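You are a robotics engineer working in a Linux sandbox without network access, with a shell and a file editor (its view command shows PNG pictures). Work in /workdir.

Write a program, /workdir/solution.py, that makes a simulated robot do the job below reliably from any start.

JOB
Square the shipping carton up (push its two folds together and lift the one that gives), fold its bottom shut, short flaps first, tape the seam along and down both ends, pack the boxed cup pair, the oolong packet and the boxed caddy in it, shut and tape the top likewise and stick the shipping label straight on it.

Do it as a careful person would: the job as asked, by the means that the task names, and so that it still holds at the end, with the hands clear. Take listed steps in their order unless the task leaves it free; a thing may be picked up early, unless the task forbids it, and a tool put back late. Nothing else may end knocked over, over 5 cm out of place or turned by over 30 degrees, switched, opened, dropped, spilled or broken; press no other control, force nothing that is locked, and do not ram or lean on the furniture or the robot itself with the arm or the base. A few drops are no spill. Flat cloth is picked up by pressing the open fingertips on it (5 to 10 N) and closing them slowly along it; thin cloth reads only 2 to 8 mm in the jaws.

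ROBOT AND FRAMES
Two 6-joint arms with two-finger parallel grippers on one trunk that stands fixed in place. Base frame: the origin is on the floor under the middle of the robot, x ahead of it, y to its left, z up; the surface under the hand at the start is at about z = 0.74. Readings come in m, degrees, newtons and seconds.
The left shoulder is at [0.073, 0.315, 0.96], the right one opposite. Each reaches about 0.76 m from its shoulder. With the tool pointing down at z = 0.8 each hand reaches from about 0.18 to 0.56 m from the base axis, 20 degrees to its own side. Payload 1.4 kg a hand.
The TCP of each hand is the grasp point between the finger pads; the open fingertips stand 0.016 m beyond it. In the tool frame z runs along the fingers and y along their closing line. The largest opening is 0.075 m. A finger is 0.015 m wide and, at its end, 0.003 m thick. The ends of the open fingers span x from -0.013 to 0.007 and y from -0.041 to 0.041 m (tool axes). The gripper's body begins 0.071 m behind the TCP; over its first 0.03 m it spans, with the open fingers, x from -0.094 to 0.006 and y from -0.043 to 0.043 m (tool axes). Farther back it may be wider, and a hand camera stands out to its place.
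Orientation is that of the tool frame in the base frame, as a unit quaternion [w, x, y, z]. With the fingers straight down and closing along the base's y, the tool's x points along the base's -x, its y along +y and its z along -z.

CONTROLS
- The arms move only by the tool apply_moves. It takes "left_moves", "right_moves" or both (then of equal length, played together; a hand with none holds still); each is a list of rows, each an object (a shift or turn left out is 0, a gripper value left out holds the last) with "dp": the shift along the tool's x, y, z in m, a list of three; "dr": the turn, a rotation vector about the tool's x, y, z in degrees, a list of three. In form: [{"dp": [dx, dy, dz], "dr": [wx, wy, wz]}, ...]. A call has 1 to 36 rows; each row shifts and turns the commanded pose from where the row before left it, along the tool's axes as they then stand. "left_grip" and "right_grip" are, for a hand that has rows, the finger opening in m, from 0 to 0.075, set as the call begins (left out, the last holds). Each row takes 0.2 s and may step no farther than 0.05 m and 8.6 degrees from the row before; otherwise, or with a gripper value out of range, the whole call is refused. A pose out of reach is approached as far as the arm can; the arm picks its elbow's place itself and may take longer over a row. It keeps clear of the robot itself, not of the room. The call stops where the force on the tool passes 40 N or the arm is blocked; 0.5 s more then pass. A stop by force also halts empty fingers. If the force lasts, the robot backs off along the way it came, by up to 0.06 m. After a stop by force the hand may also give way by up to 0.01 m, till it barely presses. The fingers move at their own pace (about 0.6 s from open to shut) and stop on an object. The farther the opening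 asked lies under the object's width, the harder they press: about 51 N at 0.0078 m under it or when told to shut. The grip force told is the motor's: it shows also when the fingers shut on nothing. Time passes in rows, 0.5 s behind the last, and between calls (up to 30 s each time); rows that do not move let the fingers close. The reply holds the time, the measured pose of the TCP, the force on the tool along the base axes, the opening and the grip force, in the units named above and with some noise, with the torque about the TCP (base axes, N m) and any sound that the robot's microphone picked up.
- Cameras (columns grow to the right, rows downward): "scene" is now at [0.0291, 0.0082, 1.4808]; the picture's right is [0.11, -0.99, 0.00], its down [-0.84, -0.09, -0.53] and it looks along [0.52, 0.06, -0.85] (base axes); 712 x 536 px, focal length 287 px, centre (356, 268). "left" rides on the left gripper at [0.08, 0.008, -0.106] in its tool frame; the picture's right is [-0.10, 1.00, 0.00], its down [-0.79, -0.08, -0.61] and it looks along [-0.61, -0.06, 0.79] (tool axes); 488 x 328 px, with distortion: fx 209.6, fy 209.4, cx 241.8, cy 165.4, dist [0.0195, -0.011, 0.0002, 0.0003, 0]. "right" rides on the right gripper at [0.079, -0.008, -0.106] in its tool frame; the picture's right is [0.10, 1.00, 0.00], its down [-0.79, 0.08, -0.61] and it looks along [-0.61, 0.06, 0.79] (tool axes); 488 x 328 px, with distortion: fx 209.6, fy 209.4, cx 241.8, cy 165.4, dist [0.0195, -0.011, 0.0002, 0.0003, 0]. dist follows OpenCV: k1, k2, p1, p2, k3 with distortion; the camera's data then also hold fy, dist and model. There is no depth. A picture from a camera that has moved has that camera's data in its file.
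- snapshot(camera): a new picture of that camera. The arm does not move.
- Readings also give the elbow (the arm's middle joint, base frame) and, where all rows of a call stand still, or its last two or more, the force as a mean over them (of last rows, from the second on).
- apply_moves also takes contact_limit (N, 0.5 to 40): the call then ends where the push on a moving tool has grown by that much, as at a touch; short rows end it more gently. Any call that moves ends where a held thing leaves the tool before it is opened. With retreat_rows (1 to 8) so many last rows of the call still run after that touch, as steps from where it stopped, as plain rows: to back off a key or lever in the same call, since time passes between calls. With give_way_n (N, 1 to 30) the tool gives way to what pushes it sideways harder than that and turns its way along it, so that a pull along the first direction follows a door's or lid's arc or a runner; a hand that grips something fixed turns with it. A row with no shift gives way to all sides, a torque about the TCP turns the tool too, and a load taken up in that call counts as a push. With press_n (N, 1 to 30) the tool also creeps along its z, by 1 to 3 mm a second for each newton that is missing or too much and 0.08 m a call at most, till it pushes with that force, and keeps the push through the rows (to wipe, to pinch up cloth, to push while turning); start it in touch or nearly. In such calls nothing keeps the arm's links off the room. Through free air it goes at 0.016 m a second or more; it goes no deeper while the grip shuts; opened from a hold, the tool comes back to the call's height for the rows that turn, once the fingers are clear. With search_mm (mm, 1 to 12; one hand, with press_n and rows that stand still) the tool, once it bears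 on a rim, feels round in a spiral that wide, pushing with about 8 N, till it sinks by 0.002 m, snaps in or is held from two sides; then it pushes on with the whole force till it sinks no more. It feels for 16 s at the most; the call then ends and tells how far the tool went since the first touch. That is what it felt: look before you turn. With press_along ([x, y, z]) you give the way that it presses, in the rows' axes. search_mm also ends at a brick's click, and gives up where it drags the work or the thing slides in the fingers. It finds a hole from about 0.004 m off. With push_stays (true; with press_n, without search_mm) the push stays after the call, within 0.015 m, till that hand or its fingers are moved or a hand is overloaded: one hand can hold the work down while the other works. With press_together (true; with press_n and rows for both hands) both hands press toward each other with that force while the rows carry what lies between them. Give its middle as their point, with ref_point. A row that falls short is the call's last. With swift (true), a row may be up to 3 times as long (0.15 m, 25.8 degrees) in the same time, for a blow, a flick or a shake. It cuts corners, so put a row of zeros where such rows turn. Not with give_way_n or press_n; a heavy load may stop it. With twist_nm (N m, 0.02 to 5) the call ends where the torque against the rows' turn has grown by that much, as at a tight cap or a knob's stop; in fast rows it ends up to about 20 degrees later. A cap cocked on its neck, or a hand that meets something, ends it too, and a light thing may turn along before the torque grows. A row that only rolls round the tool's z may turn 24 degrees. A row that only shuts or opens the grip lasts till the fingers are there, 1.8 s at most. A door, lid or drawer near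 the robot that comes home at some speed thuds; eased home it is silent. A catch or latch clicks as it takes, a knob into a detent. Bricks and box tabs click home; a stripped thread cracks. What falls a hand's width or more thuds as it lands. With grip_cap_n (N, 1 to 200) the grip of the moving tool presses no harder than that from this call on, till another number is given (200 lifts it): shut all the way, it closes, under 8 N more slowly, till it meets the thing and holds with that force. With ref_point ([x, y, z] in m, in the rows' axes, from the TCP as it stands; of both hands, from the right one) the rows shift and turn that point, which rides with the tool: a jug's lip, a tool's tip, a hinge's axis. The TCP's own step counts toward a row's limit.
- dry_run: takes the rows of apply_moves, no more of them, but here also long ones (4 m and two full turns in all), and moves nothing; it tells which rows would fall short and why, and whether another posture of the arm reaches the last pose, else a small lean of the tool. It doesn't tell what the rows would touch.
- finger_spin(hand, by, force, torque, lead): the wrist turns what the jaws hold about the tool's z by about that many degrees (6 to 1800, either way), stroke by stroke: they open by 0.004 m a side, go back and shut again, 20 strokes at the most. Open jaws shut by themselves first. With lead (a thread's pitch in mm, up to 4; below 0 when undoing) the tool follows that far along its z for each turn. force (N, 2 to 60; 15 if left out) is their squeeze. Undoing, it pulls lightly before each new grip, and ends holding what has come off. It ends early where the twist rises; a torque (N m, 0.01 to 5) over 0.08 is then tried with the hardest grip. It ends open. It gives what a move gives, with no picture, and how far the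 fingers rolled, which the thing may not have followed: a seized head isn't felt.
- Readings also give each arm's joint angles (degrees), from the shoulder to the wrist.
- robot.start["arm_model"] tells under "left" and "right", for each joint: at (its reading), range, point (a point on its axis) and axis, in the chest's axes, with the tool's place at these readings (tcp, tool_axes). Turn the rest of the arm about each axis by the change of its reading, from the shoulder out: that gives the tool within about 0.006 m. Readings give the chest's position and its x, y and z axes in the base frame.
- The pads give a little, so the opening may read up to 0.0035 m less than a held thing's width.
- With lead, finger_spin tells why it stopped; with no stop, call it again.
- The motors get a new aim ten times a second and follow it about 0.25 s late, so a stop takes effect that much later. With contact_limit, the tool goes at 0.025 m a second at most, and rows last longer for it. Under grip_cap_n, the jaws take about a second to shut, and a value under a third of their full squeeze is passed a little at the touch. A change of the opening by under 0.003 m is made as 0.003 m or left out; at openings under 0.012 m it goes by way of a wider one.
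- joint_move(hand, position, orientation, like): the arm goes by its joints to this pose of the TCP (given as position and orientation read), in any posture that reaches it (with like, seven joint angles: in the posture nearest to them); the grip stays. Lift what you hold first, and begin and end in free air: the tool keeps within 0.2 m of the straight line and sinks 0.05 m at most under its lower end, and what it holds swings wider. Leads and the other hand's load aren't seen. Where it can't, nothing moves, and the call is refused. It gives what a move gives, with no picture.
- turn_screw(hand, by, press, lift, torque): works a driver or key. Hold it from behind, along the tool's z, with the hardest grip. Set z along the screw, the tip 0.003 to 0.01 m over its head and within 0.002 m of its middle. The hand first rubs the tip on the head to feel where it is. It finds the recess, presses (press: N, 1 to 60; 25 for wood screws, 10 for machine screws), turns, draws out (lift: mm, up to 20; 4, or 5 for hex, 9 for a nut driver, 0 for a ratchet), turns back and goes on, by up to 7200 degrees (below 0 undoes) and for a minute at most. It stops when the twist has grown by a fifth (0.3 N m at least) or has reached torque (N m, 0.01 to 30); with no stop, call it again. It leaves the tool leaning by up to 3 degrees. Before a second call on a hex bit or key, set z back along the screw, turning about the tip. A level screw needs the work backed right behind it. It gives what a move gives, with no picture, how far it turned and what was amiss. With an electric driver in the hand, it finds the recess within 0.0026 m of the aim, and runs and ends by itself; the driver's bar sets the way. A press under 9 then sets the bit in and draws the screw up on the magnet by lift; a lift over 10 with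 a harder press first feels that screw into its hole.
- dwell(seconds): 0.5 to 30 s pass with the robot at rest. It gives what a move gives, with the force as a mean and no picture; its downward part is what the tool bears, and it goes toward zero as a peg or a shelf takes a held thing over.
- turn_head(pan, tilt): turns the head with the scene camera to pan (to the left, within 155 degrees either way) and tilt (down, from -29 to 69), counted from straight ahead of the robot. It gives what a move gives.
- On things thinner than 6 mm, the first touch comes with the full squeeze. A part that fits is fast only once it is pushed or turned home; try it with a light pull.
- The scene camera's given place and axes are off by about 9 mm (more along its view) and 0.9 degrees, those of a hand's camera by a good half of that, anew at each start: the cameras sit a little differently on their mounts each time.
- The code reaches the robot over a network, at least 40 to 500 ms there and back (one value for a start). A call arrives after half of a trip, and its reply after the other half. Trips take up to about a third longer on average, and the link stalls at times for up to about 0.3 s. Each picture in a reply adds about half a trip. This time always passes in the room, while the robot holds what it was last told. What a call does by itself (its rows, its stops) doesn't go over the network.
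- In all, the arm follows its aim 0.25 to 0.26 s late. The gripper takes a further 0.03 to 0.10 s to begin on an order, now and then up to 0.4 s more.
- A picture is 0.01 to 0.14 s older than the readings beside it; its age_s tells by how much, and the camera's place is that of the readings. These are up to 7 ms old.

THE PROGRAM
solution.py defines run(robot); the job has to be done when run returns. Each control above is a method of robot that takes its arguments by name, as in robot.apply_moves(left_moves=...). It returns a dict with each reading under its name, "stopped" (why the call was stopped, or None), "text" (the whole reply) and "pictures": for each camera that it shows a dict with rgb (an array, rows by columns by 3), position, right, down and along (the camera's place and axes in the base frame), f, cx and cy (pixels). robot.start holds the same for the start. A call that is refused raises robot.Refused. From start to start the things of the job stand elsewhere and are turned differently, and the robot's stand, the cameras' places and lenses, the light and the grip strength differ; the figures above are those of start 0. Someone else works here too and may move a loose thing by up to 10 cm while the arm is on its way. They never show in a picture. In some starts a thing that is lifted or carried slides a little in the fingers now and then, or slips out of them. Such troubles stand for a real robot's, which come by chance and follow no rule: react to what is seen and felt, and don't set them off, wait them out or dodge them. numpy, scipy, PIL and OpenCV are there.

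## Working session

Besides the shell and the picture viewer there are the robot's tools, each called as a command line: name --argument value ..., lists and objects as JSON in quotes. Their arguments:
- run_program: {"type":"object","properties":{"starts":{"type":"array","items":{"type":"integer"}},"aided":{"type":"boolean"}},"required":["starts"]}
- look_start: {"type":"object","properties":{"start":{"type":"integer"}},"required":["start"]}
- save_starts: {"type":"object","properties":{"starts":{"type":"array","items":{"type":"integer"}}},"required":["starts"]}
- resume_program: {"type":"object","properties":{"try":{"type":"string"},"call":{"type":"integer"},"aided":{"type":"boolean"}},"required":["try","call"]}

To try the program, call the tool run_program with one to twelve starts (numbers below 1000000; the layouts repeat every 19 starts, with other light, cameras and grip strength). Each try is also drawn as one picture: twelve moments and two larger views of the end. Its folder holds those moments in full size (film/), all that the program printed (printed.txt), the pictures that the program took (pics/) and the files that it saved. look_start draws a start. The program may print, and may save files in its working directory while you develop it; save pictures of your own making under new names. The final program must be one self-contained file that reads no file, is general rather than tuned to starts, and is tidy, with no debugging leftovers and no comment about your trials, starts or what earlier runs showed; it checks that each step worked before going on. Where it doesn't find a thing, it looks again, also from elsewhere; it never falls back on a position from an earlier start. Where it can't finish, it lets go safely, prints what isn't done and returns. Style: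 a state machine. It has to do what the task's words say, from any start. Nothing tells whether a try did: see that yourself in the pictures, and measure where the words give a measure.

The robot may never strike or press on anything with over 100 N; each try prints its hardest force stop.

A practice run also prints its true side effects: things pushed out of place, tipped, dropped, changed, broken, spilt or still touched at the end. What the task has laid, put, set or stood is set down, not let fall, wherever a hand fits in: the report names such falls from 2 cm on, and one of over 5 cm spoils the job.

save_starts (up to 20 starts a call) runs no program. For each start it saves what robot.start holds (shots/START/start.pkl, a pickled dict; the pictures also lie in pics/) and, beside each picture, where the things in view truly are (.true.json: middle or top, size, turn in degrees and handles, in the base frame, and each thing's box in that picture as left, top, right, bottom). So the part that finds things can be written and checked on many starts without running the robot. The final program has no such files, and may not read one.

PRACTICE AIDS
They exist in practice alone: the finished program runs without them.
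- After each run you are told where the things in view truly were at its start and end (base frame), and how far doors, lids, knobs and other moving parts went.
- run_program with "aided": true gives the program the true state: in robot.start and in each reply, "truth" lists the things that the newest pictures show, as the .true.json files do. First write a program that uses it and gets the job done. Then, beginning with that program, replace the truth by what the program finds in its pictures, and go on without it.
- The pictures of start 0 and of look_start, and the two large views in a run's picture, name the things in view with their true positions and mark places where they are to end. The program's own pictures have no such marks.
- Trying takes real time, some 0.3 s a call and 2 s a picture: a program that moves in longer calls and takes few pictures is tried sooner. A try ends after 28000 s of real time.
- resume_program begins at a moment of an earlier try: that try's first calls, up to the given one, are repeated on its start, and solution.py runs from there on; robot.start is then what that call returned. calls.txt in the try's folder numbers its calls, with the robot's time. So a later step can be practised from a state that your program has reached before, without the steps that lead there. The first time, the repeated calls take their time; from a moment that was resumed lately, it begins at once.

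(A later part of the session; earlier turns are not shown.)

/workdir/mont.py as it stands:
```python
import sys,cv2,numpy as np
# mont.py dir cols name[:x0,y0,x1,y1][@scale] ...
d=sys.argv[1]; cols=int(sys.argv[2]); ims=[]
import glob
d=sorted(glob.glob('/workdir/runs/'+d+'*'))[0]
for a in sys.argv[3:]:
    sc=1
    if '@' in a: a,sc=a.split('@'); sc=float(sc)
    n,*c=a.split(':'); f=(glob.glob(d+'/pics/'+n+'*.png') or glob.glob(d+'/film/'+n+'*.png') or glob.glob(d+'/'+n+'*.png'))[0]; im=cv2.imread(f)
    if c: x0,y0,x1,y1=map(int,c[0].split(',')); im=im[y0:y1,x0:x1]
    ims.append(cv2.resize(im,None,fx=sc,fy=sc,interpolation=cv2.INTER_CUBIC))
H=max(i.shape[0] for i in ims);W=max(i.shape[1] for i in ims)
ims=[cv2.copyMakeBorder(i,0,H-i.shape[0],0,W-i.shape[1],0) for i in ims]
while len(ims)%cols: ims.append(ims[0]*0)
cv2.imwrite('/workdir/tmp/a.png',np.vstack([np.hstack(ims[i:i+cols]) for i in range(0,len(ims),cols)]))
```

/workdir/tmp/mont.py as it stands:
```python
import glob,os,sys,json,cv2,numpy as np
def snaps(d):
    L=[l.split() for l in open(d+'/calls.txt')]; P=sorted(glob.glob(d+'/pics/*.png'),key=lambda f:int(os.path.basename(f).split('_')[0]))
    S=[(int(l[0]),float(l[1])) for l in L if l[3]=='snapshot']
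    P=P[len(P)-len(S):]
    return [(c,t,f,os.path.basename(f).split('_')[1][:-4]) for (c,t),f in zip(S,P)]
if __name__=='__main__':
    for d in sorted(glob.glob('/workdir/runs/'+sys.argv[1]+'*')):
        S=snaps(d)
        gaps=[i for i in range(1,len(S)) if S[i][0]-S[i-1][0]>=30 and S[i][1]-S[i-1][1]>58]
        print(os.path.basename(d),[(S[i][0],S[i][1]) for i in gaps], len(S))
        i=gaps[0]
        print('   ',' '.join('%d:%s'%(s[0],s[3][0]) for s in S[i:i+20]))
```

View /workdir/tmp/a115.png

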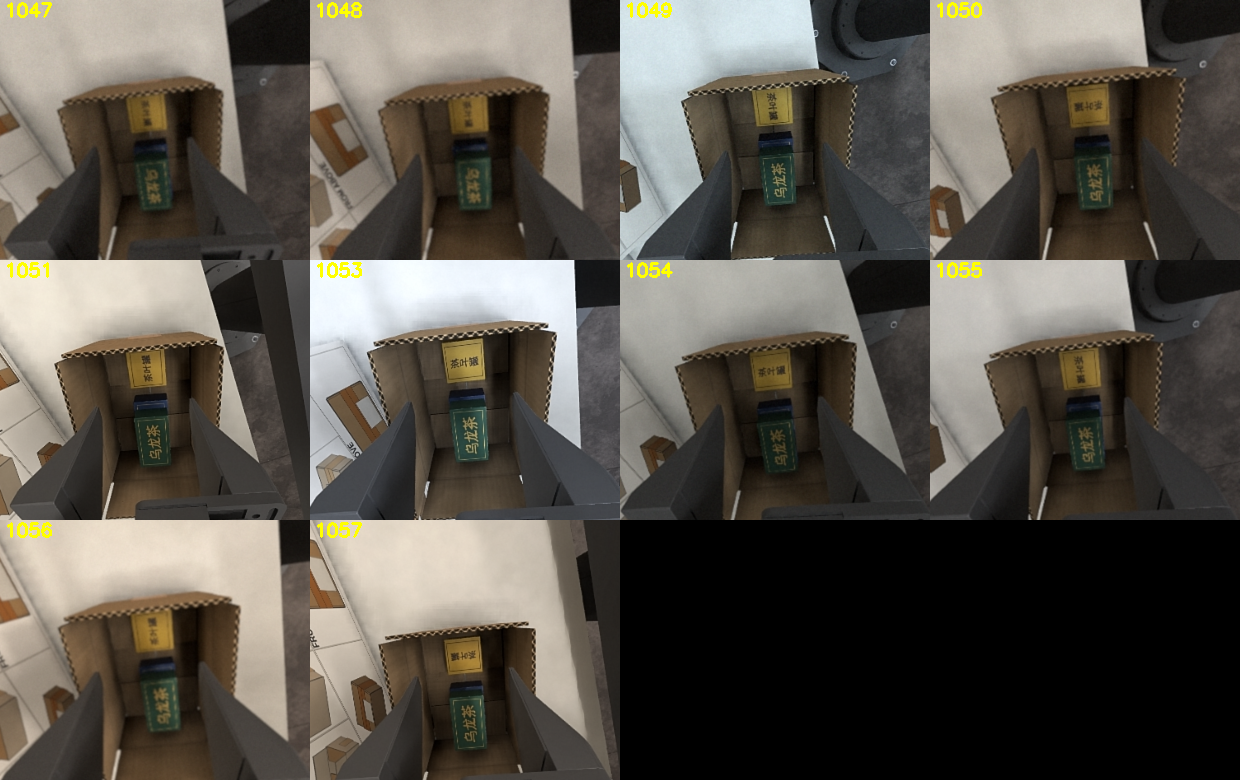

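View /workdir/tmp/b115.png

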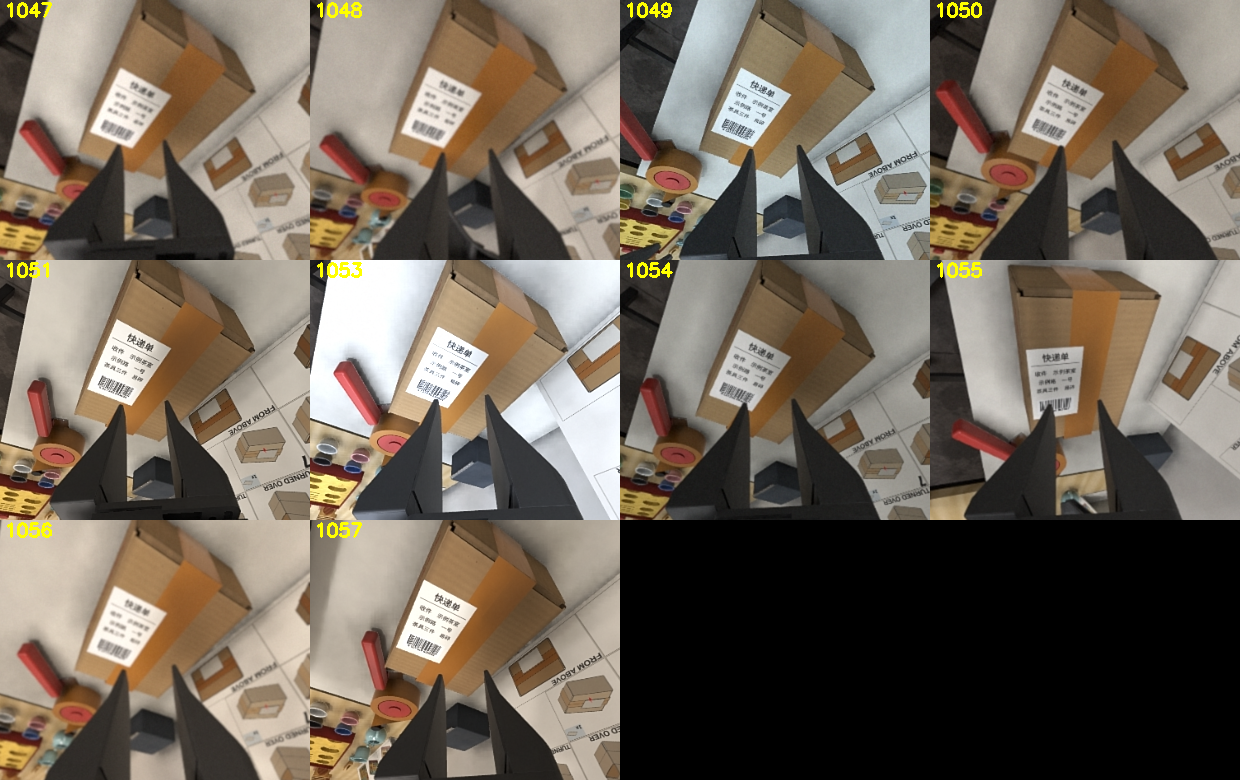

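View /workdir/tmp/a116.png

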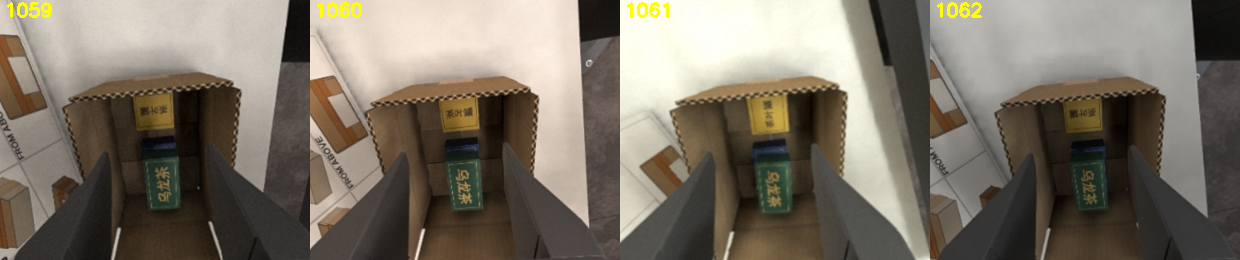

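View /workdir/tmp/b116.png

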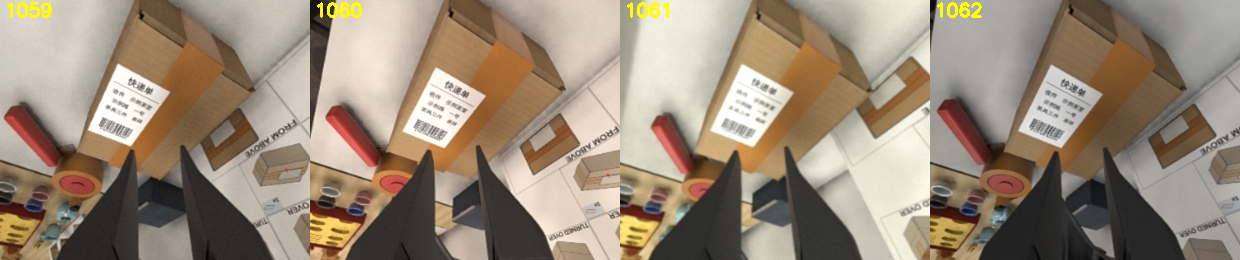

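View /workdir/tmp/bot115.png

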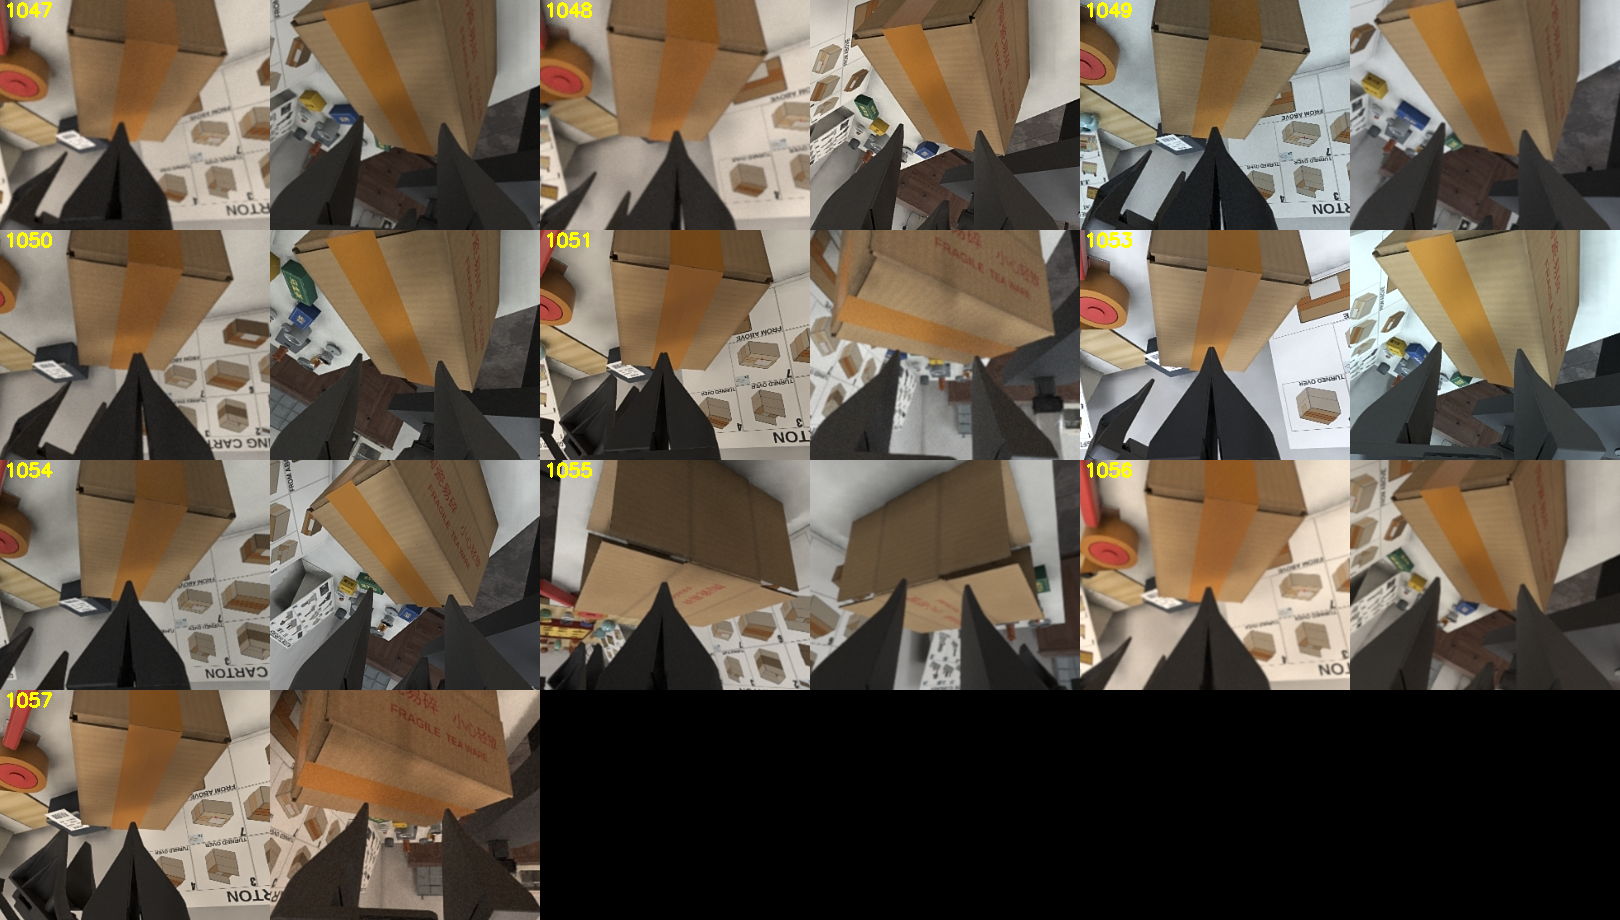

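View /workdir/tmp/bot116.png

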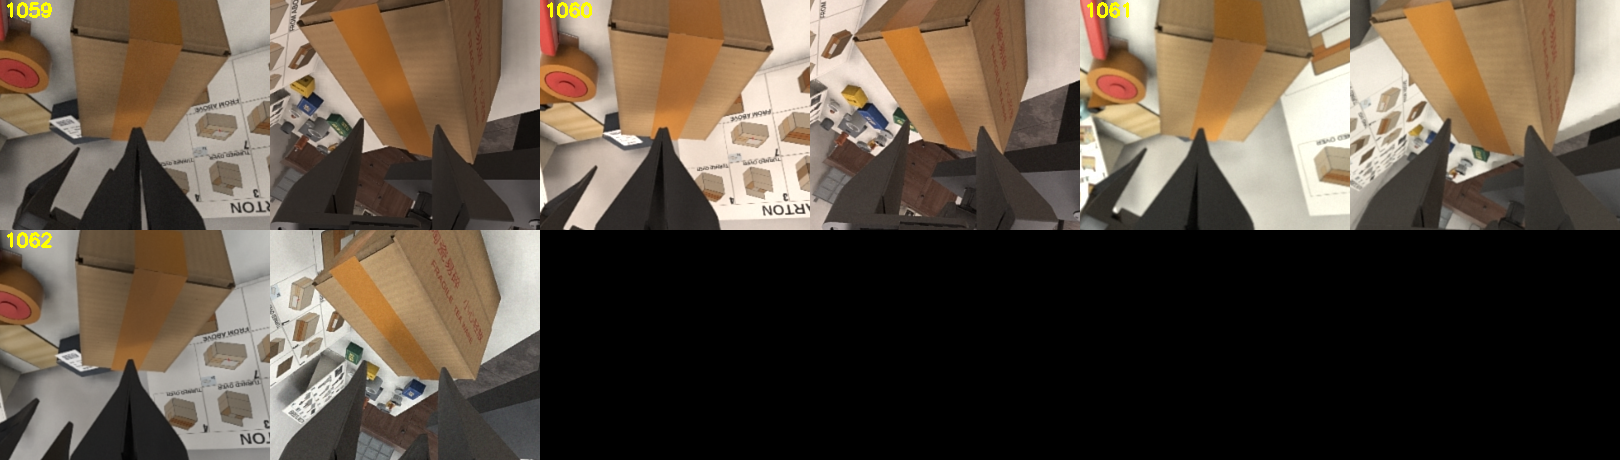

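View /workdir/tmp/top115.png

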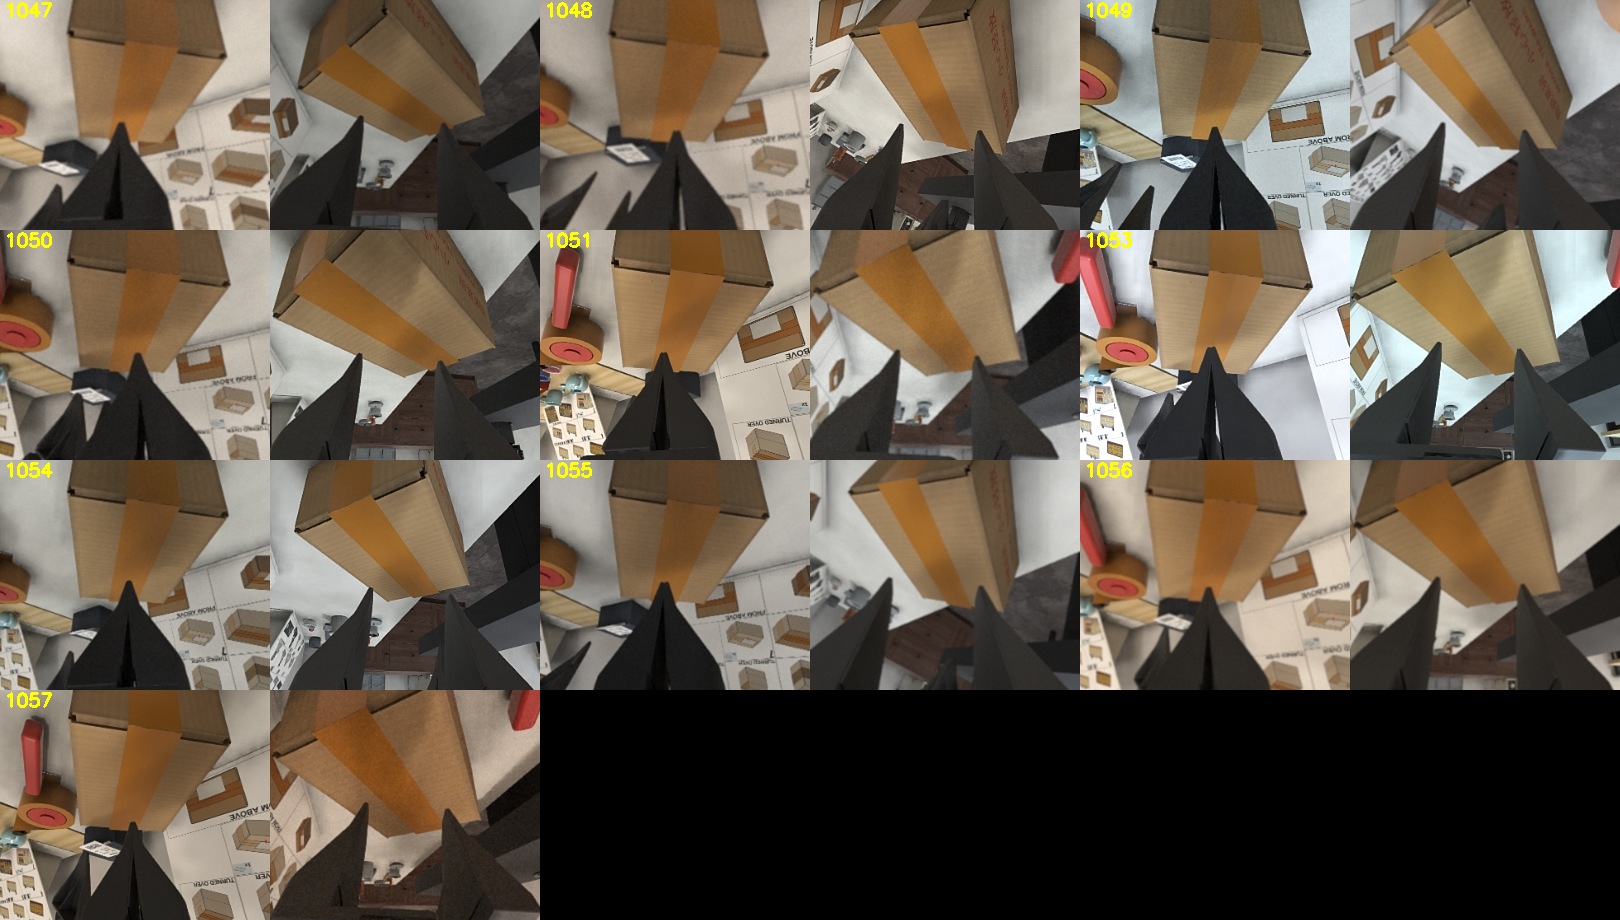

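View /workdir/tmp/top116.png

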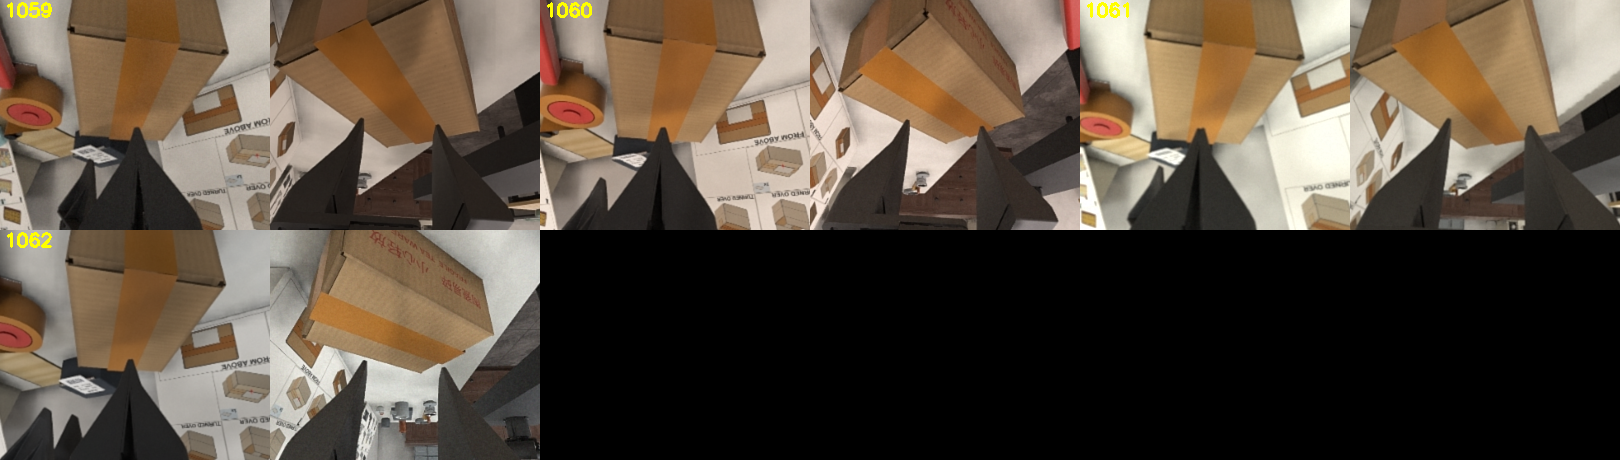

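```bash
cd /workdir; md5sum solution.py keep/v4.py; grep -nE "open\(|imwrite|imread|truth|pickle|DEV|np\.(load|save)" solution.py | head; cat tmp/mont2.py | head -40
```

```text
407e3e088a3914fd053e0ce811776710  solution.py
407e3e088a3914fd053e0ce811776710  keep/v4.py
2289:                self.raise_walls(self.pop_open(), 60)
2334:    def pop_open(self):
import sys; sys.path.insert(0,'/workdir/tmp')
from mont import *
run=sys.argv[1]; which=int(sys.argv[2]); lo,hi=int(sys.argv[3]),int(sys.argv[4])
rows=[]
for d in [x for x in sorted(glob.glob('/workdir/runs/'+run+'*')) if 'taped and labelled' in open(x+'/printed.txt').read()][lo:hi]:
    S=snaps(d)
    gaps=[i for i in range(1,len(S)) if S[i][0]-S[i-1][0]>=30 and S[i][1]-S[i-1][1]>58]
    i=gaps[which]
    ims=[]
    # first s,l,r triple after the taping
    for k in range(i,len(S)-2):
        if [s[3][0] for s in S[k:k+3]]==['s','l','r']: break
    for s in S[k+1:k+3]:
        im=cv2.imread(s[2]); im=im[20:250,110:380]
        ims.append(im)
    im=np.hstack(ims); cv2.putText(im,os.path.basename(d)[-4:],(4,16),0,.6,(0,255,255),2); rows.append(im)
while len(rows)%3: rows.append(rows[0]*0)
cv2.imwrite('/workdir/tmp/a.png',np.vstack([np.hstack(rows[i:i+3]) for i in range(0,len(rows),3)]))
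```

```bash
cd /workdir; timeout 30 python3 tmp/mont2.py 115 1 7 8; cp tmp/a.png tmp/bot1055.png; tail -25 runs/115_start1058/calls.txt | cut -c1-200
```

```text
583 1073.2 s snapshot
584 1073.4 s snapshot
585 1079.0 s apply_moves
586 1079.2 s snapshot
587 1079.3 s snapshot
588 1080.5 s apply_moves
589 1081.6 s apply_moves
590 1083.6 s apply_moves
591 1084.7 s apply_moves
592 1086.7 s apply_moves
593 1088.2 s apply_moves
594 1088.3 s snapshot
595 1088.5 s snapshot
596 1091.8 s apply_moves
597 1092.0 s snapshot
598 1092.2 s snapshot
599 1093.5 s apply_moves
600 1094.5 s apply_moves
601 1096.5 s apply_moves
602 1098.0 s apply_moves
603 1099.8 s apply_moves
604 1099.9 s snapshot
605 1100.1 s snapshot
606 1103.7 s apply_moves
607 1104.7 s apply_moves
```

View /workdir/tmp/bot1055.png

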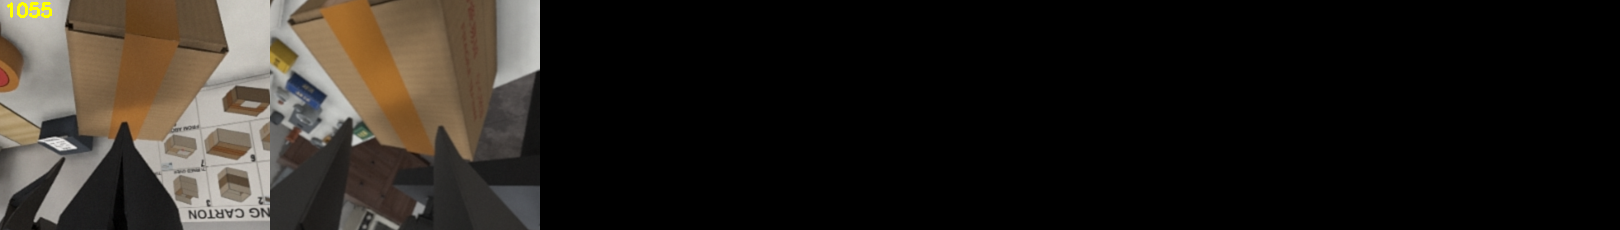

